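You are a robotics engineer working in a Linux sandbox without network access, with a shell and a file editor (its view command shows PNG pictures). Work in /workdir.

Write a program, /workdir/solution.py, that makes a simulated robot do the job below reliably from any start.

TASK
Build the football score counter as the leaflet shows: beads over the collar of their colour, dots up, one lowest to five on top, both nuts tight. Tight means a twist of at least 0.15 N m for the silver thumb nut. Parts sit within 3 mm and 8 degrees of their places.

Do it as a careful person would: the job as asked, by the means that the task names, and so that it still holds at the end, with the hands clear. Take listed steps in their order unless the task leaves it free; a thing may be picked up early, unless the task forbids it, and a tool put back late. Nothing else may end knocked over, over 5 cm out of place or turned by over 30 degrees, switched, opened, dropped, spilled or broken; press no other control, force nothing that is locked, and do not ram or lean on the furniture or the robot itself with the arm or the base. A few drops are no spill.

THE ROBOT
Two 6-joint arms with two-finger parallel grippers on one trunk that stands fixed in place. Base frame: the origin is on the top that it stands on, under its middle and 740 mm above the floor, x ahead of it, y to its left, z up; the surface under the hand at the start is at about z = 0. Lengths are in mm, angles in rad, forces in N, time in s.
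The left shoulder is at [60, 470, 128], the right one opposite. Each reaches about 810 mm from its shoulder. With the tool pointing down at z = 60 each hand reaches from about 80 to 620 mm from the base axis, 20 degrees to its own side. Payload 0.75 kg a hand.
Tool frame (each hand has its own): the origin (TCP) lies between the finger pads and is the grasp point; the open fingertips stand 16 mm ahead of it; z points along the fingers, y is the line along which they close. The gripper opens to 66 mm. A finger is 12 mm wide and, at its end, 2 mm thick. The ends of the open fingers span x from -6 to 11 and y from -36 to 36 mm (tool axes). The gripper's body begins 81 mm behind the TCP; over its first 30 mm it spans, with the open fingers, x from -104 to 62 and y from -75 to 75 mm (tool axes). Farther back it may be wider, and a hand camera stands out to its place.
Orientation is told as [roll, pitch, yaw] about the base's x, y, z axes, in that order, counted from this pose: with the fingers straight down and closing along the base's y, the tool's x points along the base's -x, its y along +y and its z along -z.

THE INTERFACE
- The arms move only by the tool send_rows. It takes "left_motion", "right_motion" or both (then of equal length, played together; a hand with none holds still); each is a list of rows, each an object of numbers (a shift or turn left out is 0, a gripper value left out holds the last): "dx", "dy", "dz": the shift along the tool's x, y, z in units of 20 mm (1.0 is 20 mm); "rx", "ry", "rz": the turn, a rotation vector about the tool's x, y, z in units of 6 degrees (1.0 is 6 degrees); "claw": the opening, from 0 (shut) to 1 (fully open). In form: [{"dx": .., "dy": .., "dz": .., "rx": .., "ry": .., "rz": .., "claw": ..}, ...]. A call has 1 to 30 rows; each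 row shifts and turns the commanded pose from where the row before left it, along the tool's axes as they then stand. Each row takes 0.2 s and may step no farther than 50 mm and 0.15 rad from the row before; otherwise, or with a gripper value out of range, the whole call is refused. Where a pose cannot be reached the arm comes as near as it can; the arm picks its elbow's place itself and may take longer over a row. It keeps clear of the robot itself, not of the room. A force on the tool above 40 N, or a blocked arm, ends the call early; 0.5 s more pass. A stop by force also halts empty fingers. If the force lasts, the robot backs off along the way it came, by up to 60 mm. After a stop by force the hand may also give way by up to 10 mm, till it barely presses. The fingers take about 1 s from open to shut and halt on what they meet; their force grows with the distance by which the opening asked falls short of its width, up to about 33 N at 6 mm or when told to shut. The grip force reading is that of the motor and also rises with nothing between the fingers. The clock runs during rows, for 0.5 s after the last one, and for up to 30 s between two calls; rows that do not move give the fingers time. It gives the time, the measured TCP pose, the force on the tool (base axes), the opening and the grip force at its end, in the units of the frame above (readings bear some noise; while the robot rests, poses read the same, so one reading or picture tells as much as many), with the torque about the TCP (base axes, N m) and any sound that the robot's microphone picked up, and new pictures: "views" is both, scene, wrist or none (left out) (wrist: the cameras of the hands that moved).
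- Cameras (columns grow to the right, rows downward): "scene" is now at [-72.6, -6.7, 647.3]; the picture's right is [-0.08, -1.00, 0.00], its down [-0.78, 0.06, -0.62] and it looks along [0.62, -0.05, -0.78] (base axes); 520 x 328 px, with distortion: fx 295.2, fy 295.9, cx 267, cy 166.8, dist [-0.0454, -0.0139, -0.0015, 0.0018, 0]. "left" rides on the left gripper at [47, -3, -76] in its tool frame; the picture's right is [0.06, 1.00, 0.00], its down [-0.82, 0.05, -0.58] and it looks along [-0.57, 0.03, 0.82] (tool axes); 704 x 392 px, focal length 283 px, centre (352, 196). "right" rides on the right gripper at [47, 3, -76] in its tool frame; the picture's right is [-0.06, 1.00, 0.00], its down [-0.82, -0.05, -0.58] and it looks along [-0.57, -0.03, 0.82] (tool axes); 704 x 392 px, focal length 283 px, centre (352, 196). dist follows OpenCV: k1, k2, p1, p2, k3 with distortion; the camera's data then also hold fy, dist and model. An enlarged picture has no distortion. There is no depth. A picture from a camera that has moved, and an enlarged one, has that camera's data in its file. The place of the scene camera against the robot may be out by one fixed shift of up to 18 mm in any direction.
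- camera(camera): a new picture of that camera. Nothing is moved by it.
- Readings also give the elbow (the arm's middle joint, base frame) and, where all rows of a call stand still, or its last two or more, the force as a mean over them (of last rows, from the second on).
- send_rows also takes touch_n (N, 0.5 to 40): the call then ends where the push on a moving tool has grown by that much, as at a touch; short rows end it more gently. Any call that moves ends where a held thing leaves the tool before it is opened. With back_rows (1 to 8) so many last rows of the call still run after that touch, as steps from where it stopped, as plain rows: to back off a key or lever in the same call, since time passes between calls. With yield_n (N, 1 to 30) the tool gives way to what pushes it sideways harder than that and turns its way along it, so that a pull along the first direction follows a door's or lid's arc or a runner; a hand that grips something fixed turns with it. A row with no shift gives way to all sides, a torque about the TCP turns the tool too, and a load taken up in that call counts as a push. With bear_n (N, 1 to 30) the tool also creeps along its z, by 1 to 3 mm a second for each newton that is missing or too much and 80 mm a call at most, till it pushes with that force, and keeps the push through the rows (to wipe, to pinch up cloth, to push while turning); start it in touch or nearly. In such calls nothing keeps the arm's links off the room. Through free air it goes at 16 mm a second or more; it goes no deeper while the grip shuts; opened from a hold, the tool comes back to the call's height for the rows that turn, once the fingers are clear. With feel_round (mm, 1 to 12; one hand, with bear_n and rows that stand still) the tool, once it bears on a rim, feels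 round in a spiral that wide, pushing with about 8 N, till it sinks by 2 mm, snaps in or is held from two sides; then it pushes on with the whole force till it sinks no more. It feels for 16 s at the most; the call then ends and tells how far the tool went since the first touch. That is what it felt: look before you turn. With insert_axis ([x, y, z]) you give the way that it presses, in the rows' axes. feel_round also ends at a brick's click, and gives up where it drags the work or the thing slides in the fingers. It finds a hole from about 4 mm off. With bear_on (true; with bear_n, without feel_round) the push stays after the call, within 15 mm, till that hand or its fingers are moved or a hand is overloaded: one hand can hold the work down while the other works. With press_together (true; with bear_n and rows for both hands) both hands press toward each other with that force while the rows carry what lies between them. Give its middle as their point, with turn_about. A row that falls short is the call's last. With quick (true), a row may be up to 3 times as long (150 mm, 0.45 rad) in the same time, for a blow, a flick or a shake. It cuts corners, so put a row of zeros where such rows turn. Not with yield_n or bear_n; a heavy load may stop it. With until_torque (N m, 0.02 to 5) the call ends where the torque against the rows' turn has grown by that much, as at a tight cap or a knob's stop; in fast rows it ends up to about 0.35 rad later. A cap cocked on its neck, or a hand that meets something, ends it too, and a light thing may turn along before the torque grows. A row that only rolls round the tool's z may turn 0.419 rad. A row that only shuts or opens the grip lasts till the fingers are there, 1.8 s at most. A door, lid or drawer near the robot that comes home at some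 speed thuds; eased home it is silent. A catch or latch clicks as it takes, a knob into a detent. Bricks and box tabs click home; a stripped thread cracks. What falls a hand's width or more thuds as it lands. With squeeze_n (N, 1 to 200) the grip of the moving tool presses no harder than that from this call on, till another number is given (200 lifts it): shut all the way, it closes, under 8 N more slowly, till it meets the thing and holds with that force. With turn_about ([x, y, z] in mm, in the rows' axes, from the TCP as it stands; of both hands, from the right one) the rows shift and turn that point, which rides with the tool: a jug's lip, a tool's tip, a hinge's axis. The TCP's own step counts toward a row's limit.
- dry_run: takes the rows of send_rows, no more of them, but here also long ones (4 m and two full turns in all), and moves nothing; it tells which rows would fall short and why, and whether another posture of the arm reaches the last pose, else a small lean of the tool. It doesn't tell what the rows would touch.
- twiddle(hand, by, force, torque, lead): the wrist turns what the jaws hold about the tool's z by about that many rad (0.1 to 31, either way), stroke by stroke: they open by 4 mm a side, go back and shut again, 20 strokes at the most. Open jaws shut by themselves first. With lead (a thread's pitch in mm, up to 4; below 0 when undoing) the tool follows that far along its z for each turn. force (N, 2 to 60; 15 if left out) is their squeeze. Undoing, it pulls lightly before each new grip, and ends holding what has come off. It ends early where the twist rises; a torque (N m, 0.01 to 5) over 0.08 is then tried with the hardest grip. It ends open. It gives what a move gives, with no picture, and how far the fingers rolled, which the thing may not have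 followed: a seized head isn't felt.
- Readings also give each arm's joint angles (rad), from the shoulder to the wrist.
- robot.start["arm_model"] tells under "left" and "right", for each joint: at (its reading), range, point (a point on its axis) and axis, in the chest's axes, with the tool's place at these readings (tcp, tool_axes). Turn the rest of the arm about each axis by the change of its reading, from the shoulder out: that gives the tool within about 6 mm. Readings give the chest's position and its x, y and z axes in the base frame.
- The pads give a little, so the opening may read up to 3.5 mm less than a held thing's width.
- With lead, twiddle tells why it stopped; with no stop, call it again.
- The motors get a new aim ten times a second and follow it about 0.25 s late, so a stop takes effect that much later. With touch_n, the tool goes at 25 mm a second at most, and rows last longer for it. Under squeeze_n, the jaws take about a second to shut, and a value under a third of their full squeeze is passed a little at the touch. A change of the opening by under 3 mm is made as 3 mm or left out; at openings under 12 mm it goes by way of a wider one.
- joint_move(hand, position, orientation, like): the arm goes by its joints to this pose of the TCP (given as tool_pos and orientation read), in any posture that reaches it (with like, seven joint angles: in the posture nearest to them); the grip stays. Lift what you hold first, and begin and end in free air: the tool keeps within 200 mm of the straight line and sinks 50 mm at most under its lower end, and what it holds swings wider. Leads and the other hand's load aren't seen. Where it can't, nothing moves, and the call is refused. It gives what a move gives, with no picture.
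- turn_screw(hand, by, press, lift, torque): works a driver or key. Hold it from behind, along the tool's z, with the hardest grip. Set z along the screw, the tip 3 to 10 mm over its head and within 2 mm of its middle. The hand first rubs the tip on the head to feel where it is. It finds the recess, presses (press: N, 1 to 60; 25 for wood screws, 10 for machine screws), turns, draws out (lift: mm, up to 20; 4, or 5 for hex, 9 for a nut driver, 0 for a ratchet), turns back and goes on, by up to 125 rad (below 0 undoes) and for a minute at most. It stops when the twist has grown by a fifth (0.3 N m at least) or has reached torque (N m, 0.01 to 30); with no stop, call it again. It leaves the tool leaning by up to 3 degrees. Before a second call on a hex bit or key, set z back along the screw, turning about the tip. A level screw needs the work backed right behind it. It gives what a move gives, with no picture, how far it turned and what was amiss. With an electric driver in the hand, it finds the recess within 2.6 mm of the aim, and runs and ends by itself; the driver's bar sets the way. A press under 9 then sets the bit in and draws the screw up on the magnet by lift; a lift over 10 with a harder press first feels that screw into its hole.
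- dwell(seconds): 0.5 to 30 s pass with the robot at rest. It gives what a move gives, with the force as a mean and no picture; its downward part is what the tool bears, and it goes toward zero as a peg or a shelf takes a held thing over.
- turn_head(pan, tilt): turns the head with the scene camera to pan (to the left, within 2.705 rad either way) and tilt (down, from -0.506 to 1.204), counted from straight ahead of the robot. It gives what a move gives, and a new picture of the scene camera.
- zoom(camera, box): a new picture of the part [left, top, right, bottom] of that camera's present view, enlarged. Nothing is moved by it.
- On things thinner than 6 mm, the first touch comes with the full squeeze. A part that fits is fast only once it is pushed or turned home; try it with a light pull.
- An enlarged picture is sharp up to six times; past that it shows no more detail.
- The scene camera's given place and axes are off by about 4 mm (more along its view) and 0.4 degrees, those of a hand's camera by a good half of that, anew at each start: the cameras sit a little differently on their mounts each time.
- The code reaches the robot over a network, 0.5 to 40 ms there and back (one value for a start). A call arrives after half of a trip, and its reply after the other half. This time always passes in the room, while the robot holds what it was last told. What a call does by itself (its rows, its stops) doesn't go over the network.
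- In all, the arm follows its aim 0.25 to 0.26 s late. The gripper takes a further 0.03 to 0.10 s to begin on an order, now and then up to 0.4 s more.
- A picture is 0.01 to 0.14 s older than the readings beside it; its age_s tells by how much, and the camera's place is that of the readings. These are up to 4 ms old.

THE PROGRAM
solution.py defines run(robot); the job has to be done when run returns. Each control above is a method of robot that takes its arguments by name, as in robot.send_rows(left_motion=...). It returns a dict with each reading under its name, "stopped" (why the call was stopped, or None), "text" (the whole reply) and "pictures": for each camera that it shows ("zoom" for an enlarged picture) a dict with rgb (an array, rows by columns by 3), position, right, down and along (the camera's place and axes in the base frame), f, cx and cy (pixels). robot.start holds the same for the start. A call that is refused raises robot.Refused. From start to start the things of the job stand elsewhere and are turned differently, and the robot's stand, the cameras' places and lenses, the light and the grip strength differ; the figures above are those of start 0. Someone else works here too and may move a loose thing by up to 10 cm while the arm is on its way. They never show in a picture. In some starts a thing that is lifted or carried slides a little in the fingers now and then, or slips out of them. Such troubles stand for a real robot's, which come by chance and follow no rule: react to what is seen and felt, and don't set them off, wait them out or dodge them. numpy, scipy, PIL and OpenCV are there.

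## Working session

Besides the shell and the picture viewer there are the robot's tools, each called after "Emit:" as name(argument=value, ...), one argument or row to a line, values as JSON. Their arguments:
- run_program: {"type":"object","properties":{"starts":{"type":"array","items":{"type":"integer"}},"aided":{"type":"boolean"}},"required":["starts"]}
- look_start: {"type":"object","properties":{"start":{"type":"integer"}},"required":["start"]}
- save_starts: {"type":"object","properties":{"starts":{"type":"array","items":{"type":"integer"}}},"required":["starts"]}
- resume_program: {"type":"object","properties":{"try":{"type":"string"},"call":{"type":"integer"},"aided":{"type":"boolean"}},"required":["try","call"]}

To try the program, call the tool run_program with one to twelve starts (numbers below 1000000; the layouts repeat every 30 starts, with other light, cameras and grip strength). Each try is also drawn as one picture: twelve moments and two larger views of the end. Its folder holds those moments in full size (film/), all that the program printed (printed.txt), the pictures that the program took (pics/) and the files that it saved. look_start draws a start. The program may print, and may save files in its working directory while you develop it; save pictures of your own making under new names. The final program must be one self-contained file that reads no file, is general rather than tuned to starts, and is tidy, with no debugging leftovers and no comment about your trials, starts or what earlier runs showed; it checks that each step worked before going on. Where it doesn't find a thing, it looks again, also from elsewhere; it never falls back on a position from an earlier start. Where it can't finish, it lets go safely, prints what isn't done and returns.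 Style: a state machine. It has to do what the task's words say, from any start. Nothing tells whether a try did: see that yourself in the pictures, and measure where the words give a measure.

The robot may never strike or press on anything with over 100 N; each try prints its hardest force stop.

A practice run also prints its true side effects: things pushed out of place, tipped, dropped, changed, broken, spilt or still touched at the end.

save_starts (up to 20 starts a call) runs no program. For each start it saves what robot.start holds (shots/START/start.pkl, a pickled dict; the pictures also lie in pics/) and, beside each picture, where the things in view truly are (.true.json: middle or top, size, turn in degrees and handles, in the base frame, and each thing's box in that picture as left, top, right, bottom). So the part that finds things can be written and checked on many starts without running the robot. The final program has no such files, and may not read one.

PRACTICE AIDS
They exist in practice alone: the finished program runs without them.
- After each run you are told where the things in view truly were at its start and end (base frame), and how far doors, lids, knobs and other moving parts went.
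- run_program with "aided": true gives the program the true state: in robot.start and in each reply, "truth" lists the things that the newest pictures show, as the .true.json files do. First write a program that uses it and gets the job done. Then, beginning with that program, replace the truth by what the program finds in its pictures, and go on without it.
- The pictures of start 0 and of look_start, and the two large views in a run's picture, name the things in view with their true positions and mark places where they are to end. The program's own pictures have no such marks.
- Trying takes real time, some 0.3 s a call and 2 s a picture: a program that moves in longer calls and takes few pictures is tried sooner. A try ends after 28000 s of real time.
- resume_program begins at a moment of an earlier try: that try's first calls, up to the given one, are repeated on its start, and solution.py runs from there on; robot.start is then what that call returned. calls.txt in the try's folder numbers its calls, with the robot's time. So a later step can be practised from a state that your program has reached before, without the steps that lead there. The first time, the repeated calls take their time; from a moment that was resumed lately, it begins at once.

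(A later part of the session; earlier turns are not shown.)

Emit:
run_program(
  starts=[96,97,98,99,100,101,102,103,113,109,110,111],
)

```text
start 96: the program ran to its end; ended at 1072 s after 777 calls; force stops 0; side effects: none; picture: runs/029_start96/film.png
truly, at the start (base frame, mm): score counter foot middle [253.0, 42.0, 94.0], turned -16.0 degrees; red number one bead middle [141.0, 131.0, 17.0], turned 137.0 degrees; red number two bead middle [141.0, 279.0, 17.0], turned 26.0 degrees; red number three bead middle [297.0, 325.0, 17.0], turned 72.0 degrees; red number four bead middle [235.0, 300.0, 17.0], turned -90.0 degrees; red number five bead middle [165.0, 214.0, 17.0], turned -114.0 degrees; blue number one bead middle [321.0, -224.0, 17.0], turned 2.0 degrees; blue number two bead middle [239.0, -256.0, 17.0], turned 40.0 degrees; blue number three bead middle [312.0, -307.0, 17.0], turned 93.0 degrees; blue number four bead middle [329.0, -94.0, 14.0], turned -65.0 degrees; blue number five bead middle [168.0, -281.0, 17.0], turned -152.0 degrees; counter end bar middle [339.0, 212.0, 14.0], turned -27.0 degrees; silver thumb nut middle [227.0, 248.0, 18.0], turned -55.0 degrees; silver thumb nut middle [292.0, -154.0, 18.0], turned 123.0 degrees; score counter leaflet middle [522.0, -18.0, 133.0], turned -90.0 degrees; red bead board middle [230.0, 230.0, 8.0], turned -90.0 degrees
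truly, at the end (base frame, mm): score counter foot middle [256.0, 45.0, 94.0], turned -12.0 degrees; red number one bead middle [224.0, 52.0, 34.0], turned -177.0 degrees; red number two bead middle [225.0, 51.0, 52.0], turned 52.0 degrees; red number three bead middle [225.0, 51.0, 70.0], turned 51.0 degrees; red number four bead middle [225.0, 51.0, 88.0], turned -82.0 degrees; red number five bead middle [225.0, 52.0, 106.0], turned -96.0 degrees; blue number one bead middle [288.0, 38.0, 34.0], turned -25.0 degrees; blue number two bead middle [288.0, 38.0, 52.0], turned 65.0 degrees; blue number three bead middle [288.0, 38.0, 70.0], turned 123.0 degrees; blue number four bead middle [287.0, 38.0, 88.0], turned 18.0 degrees; blue number five bead middle [287.0, 38.0, 106.0], turned -158.0 degrees; counter end bar middle [255.0, 45.0, 172.0], turned -12.0 degrees; silver thumb nut middle [287.0, 38.0, 188.0], turned 53.0 degrees; silver thumb nut middle [225.0, 51.0, 188.0], turned -134.0 degrees; red-striped towel middle [296.0, 471.0, 20.0], its own corners [[391.0, 548.0, 2.0], [324.0, 463.0, 1.0], [233.0, 393.0, 1.0], [249.0, 580.0, 1.0]], 24% lying open; table football ball middle [232.0, -384.0, 22.0], turned 76.0 degrees
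The score counter is built and both nuts are tight.

start 97: the program ran to its end; ended at 1003 s after 733 calls; force stops 0; side effects: none; picture: runs/029_start97/film.png
truly, at the start (base frame, mm): score counter foot middle [265.0, -33.0, 94.0], turned 130.0 degrees; red number one bead middle [263.0, 139.0, 17.0], turned 167.0 degrees; red number two bead middle [264.0, 270.0, 17.0], turned 129.0 degrees; red number three bead middle [339.0, 101.0, 17.0], turned -42.0 degrees; red number four bead middle [341.0, 279.0, 17.0], turned 28.0 degrees; red number five bead middle [278.0, 212.0, 17.0], turned -33.0 degrees; blue number one bead middle [286.0, -273.0, 17.0], turned 0.0 degrees; blue number two bead middle [407.0, -329.0, 17.0], turned 69.0 degrees; blue number three bead middle [395.0, -139.0, 17.0], turned 169.0 degrees; blue number four bead middle [382.0, -245.0, 17.0], turned -154.0 degrees; blue number five bead middle [313.0, -200.0, 17.0], turned 22.0 degrees; counter end bar middle [437.0, 259.0, 14.0], turned 174.0 degrees; silver thumb nut middle [435.0, 169.0, 12.0], turned -18.0 degrees; silver thumb nut middle [293.0, -323.0, 18.0], turned 68.0 degrees; blue bead board middle [329.0, -246.0, 4.0], turned -85.0 degrees; red bead board middle [330.0, 180.0, 8.0], turned -90.0 degrees
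truly, at the end (base frame, mm): score counter foot middle [247.0, -31.0, 94.0], turned 109.0 degrees; red number one bead middle [258.0, -60.0, 34.0], turned -165.0 degrees; red number two bead middle [257.0, -61.0, 52.0], turned 94.0 degrees; red number three bead middle [257.0, -60.0, 70.0], turned -86.0 degrees; red number four bead middle [257.0, -61.0, 88.0], turned 165.0 degrees; red number five bead middle [257.0, -61.0, 106.0], turned 47.0 degrees; blue number one bead middle [237.0, -1.0, 34.0], turned 48.0 degrees; blue number two bead middle [237.0, -1.0, 52.0], turned 108.0 degrees; blue number three bead middle [237.0, -1.0, 70.0], turned -176.0 degrees; blue number four bead middle [237.0, 0.0, 88.0], turned -133.0 degrees; blue number five bead middle [237.0, 0.0, 106.0], turned 32.0 degrees; counter end bar middle [247.0, -31.0, 172.0], turned 110.0 degrees; silver thumb nut middle [237.0, -1.0, 188.0], turned -36.0 degrees; silver thumb nut middle [258.0, -61.0, 188.0], turned -163.0 degrees; table football ball middle [406.0, -422.0, 22.0], turned 107.0 degrees; red-striped towel middle [396.0, 421.0, 20.0], its own corners [[491.0, 498.0, 2.0], [424.0, 413.0, 1.0], [333.0, 343.0, 1.0], [349.0, 530.0, 1.0]], 24% lying open
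The score counter is built and both nuts are tight.

start 98: the program ran to its end; ended at 916 s after 707 calls; force stops 0; side effects: none; picture: runs/029_start98/film.png
truly, at the start (base frame, mm): score counter foot middle [264.0, 27.0, 94.0], turned 120.0 degrees; red number one bead middle [238.0, 183.0, 17.0], turned -3.0 degrees; red number two bead middle [294.0, 347.0, 15.0], turned 43.0 degrees; red number three bead middle [337.0, 258.0, 17.0], turned -55.0 degrees; red number four bead middle [456.0, 130.0, 9.0], turned -41.0 degrees; red number five bead middle [270.0, 230.0, 17.0], turned -90.0 degrees; blue number one bead middle [409.0, -108.0, 17.0], turned 166.0 degrees; blue number two bead middle [330.0, -116.0, 17.0], turned 23.0 degrees; blue number three bead middle [250.0, -135.0, 17.0], turned -178.0 degrees; blue number four bead middle [299.0, -180.0, 17.0], turned 83.0 degrees; blue number five bead middle [400.0, -287.0, 17.0], turned -147.0 degrees; counter end bar middle [432.0, 256.0, 19.0], turned 138.0 degrees; silver thumb nut middle [385.0, 104.0, 12.0], turned -78.0 degrees; silver thumb nut middle [325.0, -297.0, 18.0], turned -123.0 degrees; blue bead board middle [330.0, -190.0, 4.0], turned -90.0 degrees; red bead board middle [330.0, 230.0, 8.0], turned -90.0 degrees
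truly, at the end (base frame, mm): score counter foot middle [275.0, 9.0, 94.0], turned 98.0 degrees; red number one bead middle [279.0, -23.0, 34.0], turned -1.0 degrees; red number two bead middle [280.0, -22.0, 52.0], turned 174.0 degrees; red number three bead middle [279.0, -22.0, 70.0], turned -156.0 degrees; red number four bead middle [280.0, -22.0, 88.0], turned -94.0 degrees; red number five bead middle [280.0, -23.0, 106.0], turned -148.0 degrees; blue number one bead middle [270.0, 41.0, 34.0], turned 148.0 degrees; blue number two bead middle [271.0, 41.0, 52.0], turned 15.0 degrees; blue number three bead middle [271.0, 41.0, 70.0], turned 129.0 degrees; blue number four bead middle [271.0, 40.0, 88.0], turned 98.0 degrees; blue number five bead middle [270.0, 41.0, 106.0], turned -118.0 degrees; counter end bar middle [275.0, 8.0, 172.0], turned 98.0 degrees; silver thumb nut middle [270.0, 41.0, 188.0], turned -30.0 degrees; silver thumb nut middle [280.0, -23.0, 188.0], turned -121.0 degrees; table football ball middle [341.0, -408.0, 22.0], turned 107.0 degrees; small ball dish middle [341.0, -408.0, 10.0], turned -73.0 degrees
solution.py:1242: RuntimeWarning: overflow encountered in multiply
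  return cv2.distanceTransform(mask.astype(np.uint8), cv2.DIST_L2, 5) * CELL
The score counter is built and both nuts are tight.

start 99: the program ran to its end; ended at 1090 s after 779 calls; force stops 0; side effects: none; picture: runs/029_start99/film.png
truly, at the start (base frame, mm): score counter foot middle [346.0, -32.0, 94.0], turned 95.0 degrees; red number one bead middle [315.0, 84.0, 17.0], turned -50.0 degrees; red number two bead middle [232.0, 289.0, 14.0], turned 23.0 degrees; red number three bead middle [411.0, 257.0, 17.0], turned 65.0 degrees; red number four bead middle [377.0, 76.0, 17.0], turned 29.0 degrees; red number five bead middle [289.0, 183.0, 17.0], turned 141.0 degrees; blue number one bead middle [403.0, -236.0, 17.0], turned -85.0 degrees; blue number two bead middle [227.0, -203.0, 14.0], turned 135.0 degrees; blue number three bead middle [271.0, -132.0, 17.0], turned -164.0 degrees; blue number four bead middle [254.0, -334.0, 17.0], turned -10.0 degrees; blue number five bead middle [399.0, -178.0, 17.0], turned 149.0 degrees; counter end bar middle [462.0, 79.0, 7.0], turned 97.0 degrees; silver thumb nut middle [405.0, 192.0, 18.0], turned 102.0 degrees; silver thumb nut middle [419.0, -289.0, 18.0], turned -173.0 degrees; blue bead board middle [330.0, -240.0, 4.0], turned -90.0 degrees; red bead board middle [330.0, 180.0, 8.0], turned -90.0 degrees
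truly, at the end (base frame, mm): score counter foot middle [307.0, -43.0, 94.0], turned 130.0 degrees; red number one bead middle [328.0, -67.0, 34.0], turned -72.0 degrees; red number two bead middle [328.0, -67.0, 52.0], turned 108.0 degrees; red number three bead middle [328.0, -67.0, 70.0], turned -72.0 degrees; red number four bead middle [328.0, -68.0, 88.0], turned -110.0 degrees; red number five bead middle [328.0, -67.0, 106.0], turned 174.0 degrees; blue number one bead middle [286.0, -18.0, 34.0], turned -152.0 degrees; blue number two bead middle [286.0, -18.0, 52.0], turned 24.0 degrees; blue number three bead middle [287.0, -18.0, 70.0], turned 29.0 degrees; blue number four bead middle [286.0, -18.0, 88.0], turned 40.0 degrees; blue number five bead middle [286.0, -18.0, 106.0], turned -165.0 degrees; counter end bar middle [307.0, -44.0, 172.0], turned 130.0 degrees; silver thumb nut middle [328.0, -67.0, 188.0], turned 165.0 degrees; silver thumb nut middle [287.0, -18.0, 188.0], turned -38.0 degrees; table football ball middle [367.0, -449.0, 22.0], turned 60.0 degrees; small ball dish middle [367.0, -449.0, 10.0], turned -120.0 degrees
The score counter is built and both nuts are tight.

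start 100: the program ran to its end; ended at 737 s after 762 calls; force stops 0; side effects: none; picture: runs/029_start100/film.png
truly, at the start (base frame, mm): score counter foot middle [240.0, -34.0, 94.0], turned -166.0 degrees; red number one bead middle [125.0, 65.0, 14.0], turned -43.0 degrees; red number two bead middle [128.0, 288.0, 9.0], turned 55.0 degrees; red number three bead middle [435.0, 225.0, 9.0], turned -154.0 degrees; red number four bead middle [370.0, 178.0, 9.0], turned -32.0 degrees; red number five bead middle [153.0, 143.0, 17.0], turned -152.0 degrees; blue number one bead middle [258.0, -362.0, 13.0], turned -88.0 degrees; blue number two bead middle [263.0, -207.0, 17.0], turned 30.0 degrees; blue number three bead middle [165.0, -122.0, 14.0], turned -94.0 degrees; blue number four bead middle [170.0, -357.0, 15.0], turned 153.0 degrees; blue number five bead middle [181.0, -254.0, 17.0], turned -125.0 degrees; counter end bar middle [234.0, 231.0, 19.0], turned -8.0 degrees; silver thumb nut middle [302.0, 73.0, 18.0], turned -131.0 degrees; silver thumb nut middle [287.0, -144.0, 18.0], turned 161.0 degrees; table football ball middle [346.0, -402.0, 22.0], turned 112.0 degrees; small ball dish middle [346.0, -402.0, 10.0], turned -68.0 degrees
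truly, at the end (base frame, mm): score counter foot middle [240.0, -34.0, 94.0], turned -166.0 degrees; red number one bead middle [272.0, -26.0, 34.0], turned 15.0 degrees; red number two bead middle [272.0, -27.0, 52.0], turned 59.0 degrees; red number three bead middle [271.0, -27.0, 70.0], turned 151.0 degrees; red number four bead middle [271.0, -27.0, 88.0], turned -59.0 degrees; red number five bead middle [272.0, -27.0, 106.0], turned -103.0 degrees; blue number one bead middle [210.0, -42.0, 34.0], turned 114.0 degrees; blue number two bead middle [210.0, -43.0, 52.0], turned -1.0 degrees; blue number three bead middle [209.0, -43.0, 70.0], turned -77.0 degrees; blue number four bead middle [209.0, -42.0, 88.0], turned -1.0 degrees; blue number five bead middle [210.0, -42.0, 106.0], turned -136.0 degrees; counter end bar middle [234.0, 231.0, 19.0], turned -8.0 degrees; silver thumb nut middle [302.0, 73.0, 18.0], turned -131.0 degrees; silver thumb nut middle [287.0, -144.0, 18.0], turned 160.0 degrees; red-striped towel middle [296.0, 421.0, 20.0], its own corners [[391.0, 498.0, 2.0], [324.0, 413.0, 1.0], [233.0, 343.0, 1.0], [249.0, 530.0, 1.0]], 24% lying open; table football ball middle [346.0, -402.0, 22.0], turned 112.0 degrees
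Not done (the end bar is not to be seen): the end bar, a tight nut on the red rod, a tight nut on the blue rod.

start 101: the program ran to its end; ended at 890 s after 671 calls; force stops 0; side effects: none; picture: runs/029_start101/film.png
truly, at the start (base frame, mm): score counter foot middle [260.0, 20.0, 94.0], turned -90.0 degrees; red number one bead middle [225.0, 137.0, 17.0], turned -124.0 degrees; red number two bead middle [290.0, 335.0, 17.0], turned 53.0 degrees; red number three bead middle [425.0, 209.0, 9.0], turned 6.0 degrees; red number four bead middle [290.0, 170.0, 17.0], turned -166.0 degrees; red number five bead middle [191.0, 237.0, 17.0], turned 93.0 degrees; blue number one bead middle [346.0, -293.0, 17.0], turned 49.0 degrees; blue number two bead middle [321.0, -72.0, 14.0], turned -44.0 degrees; blue number three bead middle [386.0, -223.0, 14.0], turned -148.0 degrees; blue number four bead middle [212.0, -81.0, 17.0], turned 170.0 degrees; blue number five bead middle [233.0, -174.0, 17.0], turned -65.0 degrees; counter end bar middle [345.0, 230.0, 23.0], turned -90.0 degrees; silver thumb nut middle [385.0, 120.0, 10.0], turned -81.0 degrees; silver thumb nut middle [280.0, -282.0, 18.0], turned 169.0 degrees; red bead board middle [280.0, 230.0, 8.0], turned -90.0 degrees; blue bead board middle [280.0, -190.0, 4.0], turned -90.0 degrees
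truly, at the end (base frame, mm): score counter foot middle [268.0, 17.0, 94.0], turned -96.0 degrees; red number one bead middle [272.0, 49.0, 34.0], turned -144.0 degrees; red number two bead middle [272.0, 49.0, 52.0], turned 24.0 degrees; red number three bead middle [271.0, 49.0, 70.0], turned -36.0 degrees; red number four bead middle [272.0, 49.0, 88.0], turned -171.0 degrees; red number five bead middle [272.0, 49.0, 106.0], turned 87.0 degrees; blue number one bead middle [265.0, -15.0, 34.0], turned 37.0 degrees; blue number two bead middle [265.0, -16.0, 52.0], turned -39.0 degrees; blue number three bead middle [266.0, -15.0, 70.0], turned 111.0 degrees; blue number four bead middle [266.0, -16.0, 88.0], turned 133.0 degrees; blue number five bead middle [265.0, -15.0, 106.0], turned -51.0 degrees; counter end bar middle [269.0, 17.0, 172.0], turned -96.0 degrees; silver thumb nut middle [272.0, 48.0, 188.0], turned -1.0 degrees; silver thumb nut middle [265.0, -15.0, 188.0], turned -60.0 degrees; table football ball middle [339.0, -419.0, 22.0], turned 55.0 degrees; red-striped towel middle [346.0, 471.0, 20.0], its own corners [[441.0, 548.0, 2.0], [374.0, 463.0, 1.0], [283.0, 393.0, 1.0], [299.0, 580.0, 1.0]], 24% lying open
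The score counter is built and both nuts are tight.

start 102: the program ran to its end; ended at 668 s after 643 calls; force stops 0; side effects: score bar is still touched; picture: runs/029_start102/film.png
truly, at the start (base frame, mm): score counter foot middle [233.0, -37.0, 94.0], turned 82.0 degrees; red number one bead middle [128.0, 122.0, 14.0], turned 95.0 degrees; red number two bead middle [219.0, 224.0, 17.0], turned -84.0 degrees; red number three bead middle [393.0, 230.0, 9.0], turned -50.0 degrees; red number four bead middle [312.0, 81.0, 17.0], turned 20.0 degrees; red number five bead middle [243.0, 289.0, 17.0], turned -82.0 degrees; blue number one bead middle [213.0, -233.0, 17.0], turned 84.0 degrees; blue number two bead middle [127.0, -333.0, 13.0], turned -41.0 degrees; blue number three bead middle [177.0, -142.0, 17.0], turned 111.0 degrees; blue number four bead middle [247.0, -358.0, 14.0], turned -151.0 degrees; blue number five bead middle [319.0, -234.0, 17.0], turned -115.0 degrees; counter end bar middle [295.0, 180.0, 23.0], turned -90.0 degrees; silver thumb nut middle [380.0, 146.0, 10.0], turned 52.0 degrees; silver thumb nut middle [320.0, -300.0, 18.0], turned 92.0 degrees; score counter leaflet middle [525.0, -72.0, 133.0], turned -90.0 degrees; red bead board middle [230.0, 180.0, 8.0], turned -90.0 degrees
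truly, at the end (base frame, mm): score counter foot middle [234.0, -35.0, 94.0], turned 84.0 degrees; red number one bead middle [231.0, -67.0, 34.0], turned 115.0 degrees; red number two bead middle [230.0, -67.0, 52.0], turned 36.0 degrees; red number three bead middle [231.0, -67.0, 70.0], turned -104.0 degrees; red number four bead middle [231.0, -66.0, 88.0], turned 37.0 degrees; red number five bead middle [230.0, -67.0, 106.0], turned -73.0 degrees; blue number one bead middle [237.0, -3.0, 34.0], turned 57.0 degrees; blue number two bead middle [237.0, -4.0, 52.0], turned -96.0 degrees; blue number three bead middle [237.0, -3.0, 70.0], turned 113.0 degrees; blue number four bead middle [236.0, -3.0, 88.0], turned -141.0 degrees; blue number five bead middle [236.0, -3.0, 106.0], turned -117.0 degrees; counter end bar middle [281.0, 431.0, 238.0], turned 180.0 degrees; silver thumb nut middle [380.0, 146.0, 10.0], turned 52.0 degrees; silver thumb nut middle [320.0, -300.0, 18.0], turned 92.0 degrees; red-striped towel middle [296.0, 421.0, 20.0], its own corners [[391.0, 498.0, 2.0], [324.0, 413.0, 1.0], [233.0, 343.0, 1.0], [249.0, 530.0, 1.0]], 24% lying open; table football ball middle [357.0, -430.0, 22.0], turned 114.0 degrees
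Not done (there is no place for the end bar): the end bar, a tight nut on the red rod, a tight nut on the blue rod.

start 103: the program ran to its end; ended at 926 s after 667 calls; force stops 0; side effects: none; picture: runs/029_start103/film.png
truly, at the start (base frame, mm): score counter foot middle [275.0, 55.0, 94.0], turned -90.0 degrees; red number one bead middle [191.0, 171.0, 17.0], turned 88.0 degrees; red number two bead middle [242.0, 313.0, 17.0], turned 5.0 degrees; red number three bead middle [294.0, 299.0, 17.0], turned 11.0 degrees; red number four bead middle [413.0, 175.0, 9.0], turned 7.0 degrees; red number five bead middle [298.0, 396.0, 15.0], turned 29.0 degrees; blue number one bead middle [362.0, -225.0, 17.0], turned -158.0 degrees; blue number two bead middle [202.0, -258.0, 14.0], turned -106.0 degrees; blue number three bead middle [356.0, -125.0, 17.0], turned 87.0 degrees; blue number four bead middle [365.0, -55.0, 17.0], turned -89.0 degrees; blue number five bead middle [201.0, -115.0, 17.0], turned -25.0 degrees; counter end bar middle [345.0, 280.0, 23.0], turned -90.0 degrees; silver thumb nut middle [405.0, 233.0, 10.0], turned -61.0 degrees; silver thumb nut middle [301.0, -244.0, 18.0], turned -90.0 degrees; blue bead board middle [280.0, -140.0, 4.0], turned -90.0 degrees; red bead board middle [280.0, 280.0, 8.0], turned -90.0 degrees
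truly, at the end (base frame, mm): score counter foot middle [274.0, 55.0, 94.0], turned -83.0 degrees; red number one bead middle [270.0, 87.0, 34.0], turned 108.0 degrees; red number two bead middle [270.0, 88.0, 52.0], turned -1.0 degrees; red number three bead middle [271.0, 87.0, 70.0], turned -8.0 degrees; red number four bead middle [270.0, 87.0, 88.0], turned 127.0 degrees; red number five bead middle [270.0, 88.0, 106.0], turned -131.0 degrees; blue number one bead middle [278.0, 23.0, 34.0], turned 159.0 degrees; blue number two bead middle [278.0, 24.0, 52.0], turned 107.0 degrees; blue number three bead middle [279.0, 23.0, 70.0], turned 127.0 degrees; blue number four bead middle [279.0, 23.0, 88.0], turned -19.0 degrees; blue number five bead middle [279.0, 24.0, 106.0], turned -38.0 degrees; counter end bar middle [274.0, 56.0, 172.0], turned -83.0 degrees; silver thumb nut middle [279.0, 24.0, 188.0], turned 43.0 degrees; silver thumb nut middle [270.0, 87.0, 188.0], turned 31.0 degrees; table football ball middle [285.0, -366.0, 22.0], turned 88.0 degrees; small ball dish middle [285.0, -366.0, 10.0], turned -92.0 degrees
The score counter is built and both nuts are tight.

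start 113: the program ran to its end; ended at 1073 s after 846 calls; force stops 0; side effects: none; picture: runs/029_start113/film.png
truly, at the start (base frame, mm): score counter foot middle [189.0, 46.0, 94.0], turned 7.0 degrees; red number one bead middle [180.0, 161.0, 17.0], turned -45.0 degrees; red number two bead middle [160.0, 331.0, 17.0], turned 58.0 degrees; red number three bead middle [221.0, 271.0, 17.0], turned 166.0 degrees; red number four bead middle [368.0, 291.0, 9.0], turned -35.0 degrees; red number five bead middle [129.0, 246.0, 15.0], turned 22.0 degrees; blue number one bead middle [218.0, -88.0, 17.0], turned 98.0 degrees; blue number two bead middle [287.0, -106.0, 17.0], turned -54.0 degrees; blue number three bead middle [212.0, -293.0, 17.0], turned -173.0 degrees; blue number four bead middle [126.0, -97.0, 14.0], turned -81.0 degrees; blue number five bead middle [237.0, -226.0, 17.0], turned -136.0 degrees; counter end bar middle [295.0, 230.0, 23.0], turned -90.0 degrees; silver thumb nut middle [301.0, 112.0, 10.0], turned -84.0 degrees; silver thumb nut middle [100.0, -322.0, 10.0], turned 163.0 degrees; score counter leaflet middle [487.0, 28.0, 133.0], turned -87.0 degrees; red bead board middle [230.0, 230.0, 8.0], turned -90.0 degrees
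truly, at the end (base frame, mm): score counter foot middle [251.0, 53.0, 94.0], turned -17.0 degrees; red number one bead middle [221.0, 63.0, 34.0], turned 3.0 degrees; red number two bead middle [221.0, 63.0, 52.0], turned 43.0 degrees; red number three bead middle [221.0, 62.0, 70.0], turned 161.0 degrees; red number four bead middle [221.0, 63.0, 88.0], turned -95.0 degrees; red number five bead middle [221.0, 63.0, 106.0], turned 70.0 degrees; blue number one bead middle [282.0, 44.0, 34.0], turned 89.0 degrees; blue number two bead middle [281.0, 43.0, 52.0], turned -92.0 degrees; blue number three bead middle [282.0, 43.0, 70.0], turned -167.0 degrees; blue number four bead middle [282.0, 43.0, 88.0], turned -125.0 degrees; blue number five bead middle [282.0, 43.0, 106.0], turned -101.0 degrees; counter end bar middle [250.0, 54.0, 172.0], turned -17.0 degrees; silver thumb nut middle [281.0, 44.0, 188.0], turned -105.0 degrees; silver thumb nut middle [271.0, -135.0, 22.0], turned -130.0 degrees; table football ball middle [275.0, -374.0, 22.0], turned 125.0 degrees; red-striped towel middle [296.0, 471.0, 20.0], its own corners [[391.0, 548.0, 2.0], [324.0, 463.0, 1.0], [233.0, 393.0, 1.0], [249.0, 580.0, 1.0]], 24% lying open
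Not done (a thumb nut cannot be taken where it lies): a tight nut on the red rod.

start 109: the program ran to its end; ended at 952 s after 710 calls; force stops 0; side effects: none; picture: runs/029_start109/film.png
truly, at the start (base frame, mm): score counter foot middle [161.0, 62.0, 94.0], turned 127.0 degrees; red number one bead middle [143.0, 288.0, 17.0], turned -134.0 degrees; red number two bead middle [299.0, 388.0, 17.0], turned 139.0 degrees; red number three bead middle [399.0, 279.0, 9.0], turned 71.0 degrees; red number four bead middle [328.0, 160.0, 14.0], turned -15.0 degrees; red number five bead middle [197.0, 289.0, 17.0], turned -171.0 degrees; blue number one bead middle [295.0, -131.0, 17.0], turned 110.0 degrees; blue number two bead middle [224.0, -53.0, 17.0], turned 93.0 degrees; blue number three bead middle [236.0, -162.0, 17.0], turned 44.0 degrees; blue number four bead middle [163.0, -50.0, 17.0], turned 109.0 degrees; blue number five bead middle [326.0, -235.0, 14.0], turned 128.0 degrees; counter end bar middle [295.0, 280.0, 23.0], turned -90.0 degrees; silver thumb nut middle [232.0, 175.0, 18.0], turned -71.0 degrees; silver thumb nut middle [243.0, -249.0, 18.0], turned 132.0 degrees; score counter leaflet middle [489.0, -16.0, 133.0], turned -90.0 degrees; blue bead board middle [223.0, -141.0, 4.0], turned -90.0 degrees
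truly, at the end (base frame, mm): score counter foot middle [245.0, 83.0, 94.0], turned 158.0 degrees; red number one bead middle [275.0, 71.0, 34.0], turned -86.0 degrees; red number two bead middle [276.0, 72.0, 52.0], turned 136.0 degrees; red number three bead middle [276.0, 72.0, 70.0], turned 16.0 degrees; red number four bead middle [276.0, 71.0, 88.0], turned -68.0 degrees; red number five bead middle [275.0, 72.0, 106.0], turned -163.0 degrees; blue number one bead middle [216.0, 96.0, 34.0], turned 122.0 degrees; blue number two bead middle [216.0, 96.0, 52.0], turned 161.0 degrees; blue number three bead middle [216.0, 96.0, 70.0], turned 38.0 degrees; blue number four bead middle [216.0, 96.0, 88.0], turned 158.0 degrees; blue number five bead middle [215.0, 96.0, 106.0], turned -120.0 degrees; counter end bar middle [246.0, 83.0, 172.0], turned -22.0 degrees; silver thumb nut middle [275.0, 71.0, 188.0], turned -59.0 degrees; silver thumb nut middle [216.0, 95.0, 188.0], turned -137.0 degrees; red-striped towel middle [296.0, 521.0, 20.0], its own corners [[391.0, 598.0, 2.0], [324.0, 513.0, 1.0], [233.0, 443.0, 1.0], [249.0, 630.0, 1.0]], 24% lying open; table football ball middle [345.0, -345.0, 22.0], turned 74.0 degrees
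The score counter is built and both nuts are tight.

start 110: the program ran to its end; ended at 907 s after 683 calls; force stops 0; side effects: none; picture: runs/029_start110/film.png
truly, at the start (base frame, mm): score counter foot middle [347.0, 11.0, 94.0], turned 31.0 degrees; red number one bead middle [252.0, 138.0, 17.0], turned 63.0 degrees; red number two bead middle [387.0, 338.0, 17.0], turned -179.0 degrees; red number three bead middle [388.0, 212.0, 17.0], turned 153.0 degrees; red number four bead middle [335.0, 300.0, 17.0], turned -90.0 degrees; red number five bead middle [270.0, 230.0, 17.0], turned -90.0 degrees; blue number one bead middle [264.0, -166.0, 17.0], turned -150.0 degrees; blue number two bead middle [318.0, -223.0, 17.0], turned -172.0 degrees; blue number three bead middle [375.0, -257.0, 17.0], turned -30.0 degrees; blue number four bead middle [245.0, -283.0, 17.0], turned 26.0 degrees; blue number five bead middle [437.0, -229.0, 13.0], turned 148.0 degrees; counter end bar middle [469.0, 225.0, 7.0], turned -83.0 degrees; silver thumb nut middle [419.0, 124.0, 18.0], turned -8.0 degrees; silver thumb nut middle [402.0, -98.0, 18.0], turned 65.0 degrees; red bead board middle [330.0, 230.0, 8.0], turned -90.0 degrees; blue bead board middle [330.0, -190.0, 4.0], turned -90.0 degrees
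truly, at the end (base frame, mm): score counter foot middle [295.0, 5.0, 94.0], turned 57.0 degrees; red number one bead middle [278.0, -21.0, 34.0], turned 114.0 degrees; red number two bead middle [278.0, -21.0, 52.0], turned 54.0 degrees; red number three bead middle [279.0, -22.0, 70.0], turned 132.0 degrees; red number four bead middle [279.0, -22.0, 88.0], turned -149.0 degrees; red number five bead middle [278.0, -22.0, 106.0], turned -135.0 degrees; blue number one bead middle [313.0, 32.0, 34.0], turned 146.0 degrees; blue number two bead middle [313.0, 31.0, 52.0], turned 56.0 degrees; blue number three bead middle [313.0, 31.0, 70.0], turned -18.0 degrees; blue number four bead middle [313.0, 31.0, 88.0], turned 57.0 degrees; blue number five bead middle [313.0, 31.0, 106.0], turned -85.0 degrees; counter end bar middle [296.0, 5.0, 172.0], turned -123.0 degrees; silver thumb nut middle [313.0, 32.0, 188.0], turned 75.0 degrees; silver thumb nut middle [278.0, -22.0, 188.0], turned -165.0 degrees; table football ball middle [392.0, -416.0, 22.0], turned 54.0 degrees; red-striped towel middle [396.0, 471.0, 20.0], its own corners [[491.0, 548.0, 2.0], [424.0, 463.0, 1.0], [333.0, 393.0, 1.0], [349.0, 580.0, 1.0]], 24% lying open
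The score counter is built and both nuts are tight.

start 111: the program ran to its end; ended at 1007 s after 730 calls; force stops 0; side effects: none; picture: runs/029_start111/film.png
truly, at the start (base frame, mm): score counter foot middle [350.0, -48.0, 94.0], turned -164.0 degrees; red number one bead middle [270.0, 110.0, 17.0], turned -90.0 degrees; red number two bead middle [270.0, 250.0, 17.0], turned -90.0 degrees; red number three bead middle [365.0, 159.0, 17.0], turned -133.0 degrees; red number four bead middle [479.0, 67.0, 9.0], turned -147.0 degrees; red number five bead middle [236.0, 182.0, 17.0], turned -115.0 degrees; blue number one bead middle [402.0, -270.0, 17.0], turned -156.0 degrees; blue number two bead middle [340.0, -267.0, 17.0], turned 83.0 degrees; blue number three bead middle [240.0, -145.0, 17.0], turned 118.0 degrees; blue number four bead middle [352.0, -336.0, 17.0], turned 69.0 degrees; blue number five bead middle [378.0, -147.0, 17.0], turned -44.0 degrees; counter end bar middle [444.0, 271.0, 15.0], turned 33.0 degrees; silver thumb nut middle [467.0, 168.0, 10.0], turned 16.0 degrees; silver thumb nut middle [425.0, -357.0, 12.0], turned -91.0 degrees; blue bead board middle [330.0, -240.0, 4.0], turned -90.0 degrees; red bead board middle [330.0, 180.0, 8.0], turned -90.0 degrees
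truly, at the end (base frame, mm): score counter foot middle [329.0, -80.0, 94.0], turned 177.0 degrees; red number one bead middle [360.0, -81.0, 34.0], turned -70.0 degrees; red number two bead middle [360.0, -81.0, 52.0], turned -27.0 degrees; red number three bead middle [361.0, -81.0, 70.0], turned -151.0 degrees; red number four bead middle [361.0, -81.0, 88.0], turned 118.0 degrees; red number five bead middle [360.0, -82.0, 106.0], turned -5.0 degrees; blue number one bead middle [296.0, -78.0, 34.0], turned -141.0 degrees; blue number two bead middle [297.0, -77.0, 52.0], turned 90.0 degrees; blue number three bead middle [296.0, -78.0, 70.0], turned 85.0 degrees; blue number four bead middle [297.0, -78.0, 88.0], turned 82.0 degrees; blue number five bead middle [297.0, -78.0, 106.0], turned -78.0 degrees; counter end bar middle [330.0, -79.0, 172.0], turned -3.0 degrees; silver thumb nut middle [297.0, -78.0, 188.0], turned 105.0 degrees; silver thumb nut middle [361.0, -81.0, 188.0], turned -44.0 degrees; table football ball middle [336.0, -438.0, 22.0], turned 125.0 degrees; small ball dish middle [336.0, -438.0, 10.0], turned -55.0 degrees
The score counter is built and both nuts are tight.
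```

```bash
cd /workdir && wc -l src/*.py && ls runs | tail -30
```

```text
    94 src/a_geometry.py
   276 src/b_edges.py
   114 src/c_shapes.py
   335 src/d_arm.py
   150 src/e_room.py
   110 src/f_foot.py
   131 src/g_parts.py
   200 src/h_survey.py
   379 src/i_plans.py
   149 src/j_skills.py
   437 src/k_job.py
  2375 total
022_start64
022_start65
023_start63
023_start64
023_start65
024_start64
025_start64
026_start64
027_start0
027_start4
028_start1
028_start18
028_start19
028_start23
028_start3
028_start34
028_start5
028_start62
029_start100
029_start101
029_start102
029_start103
029_start109
029_start110
029_start111
029_start113
029_start96
029_start97
029_start98
029_start99
```

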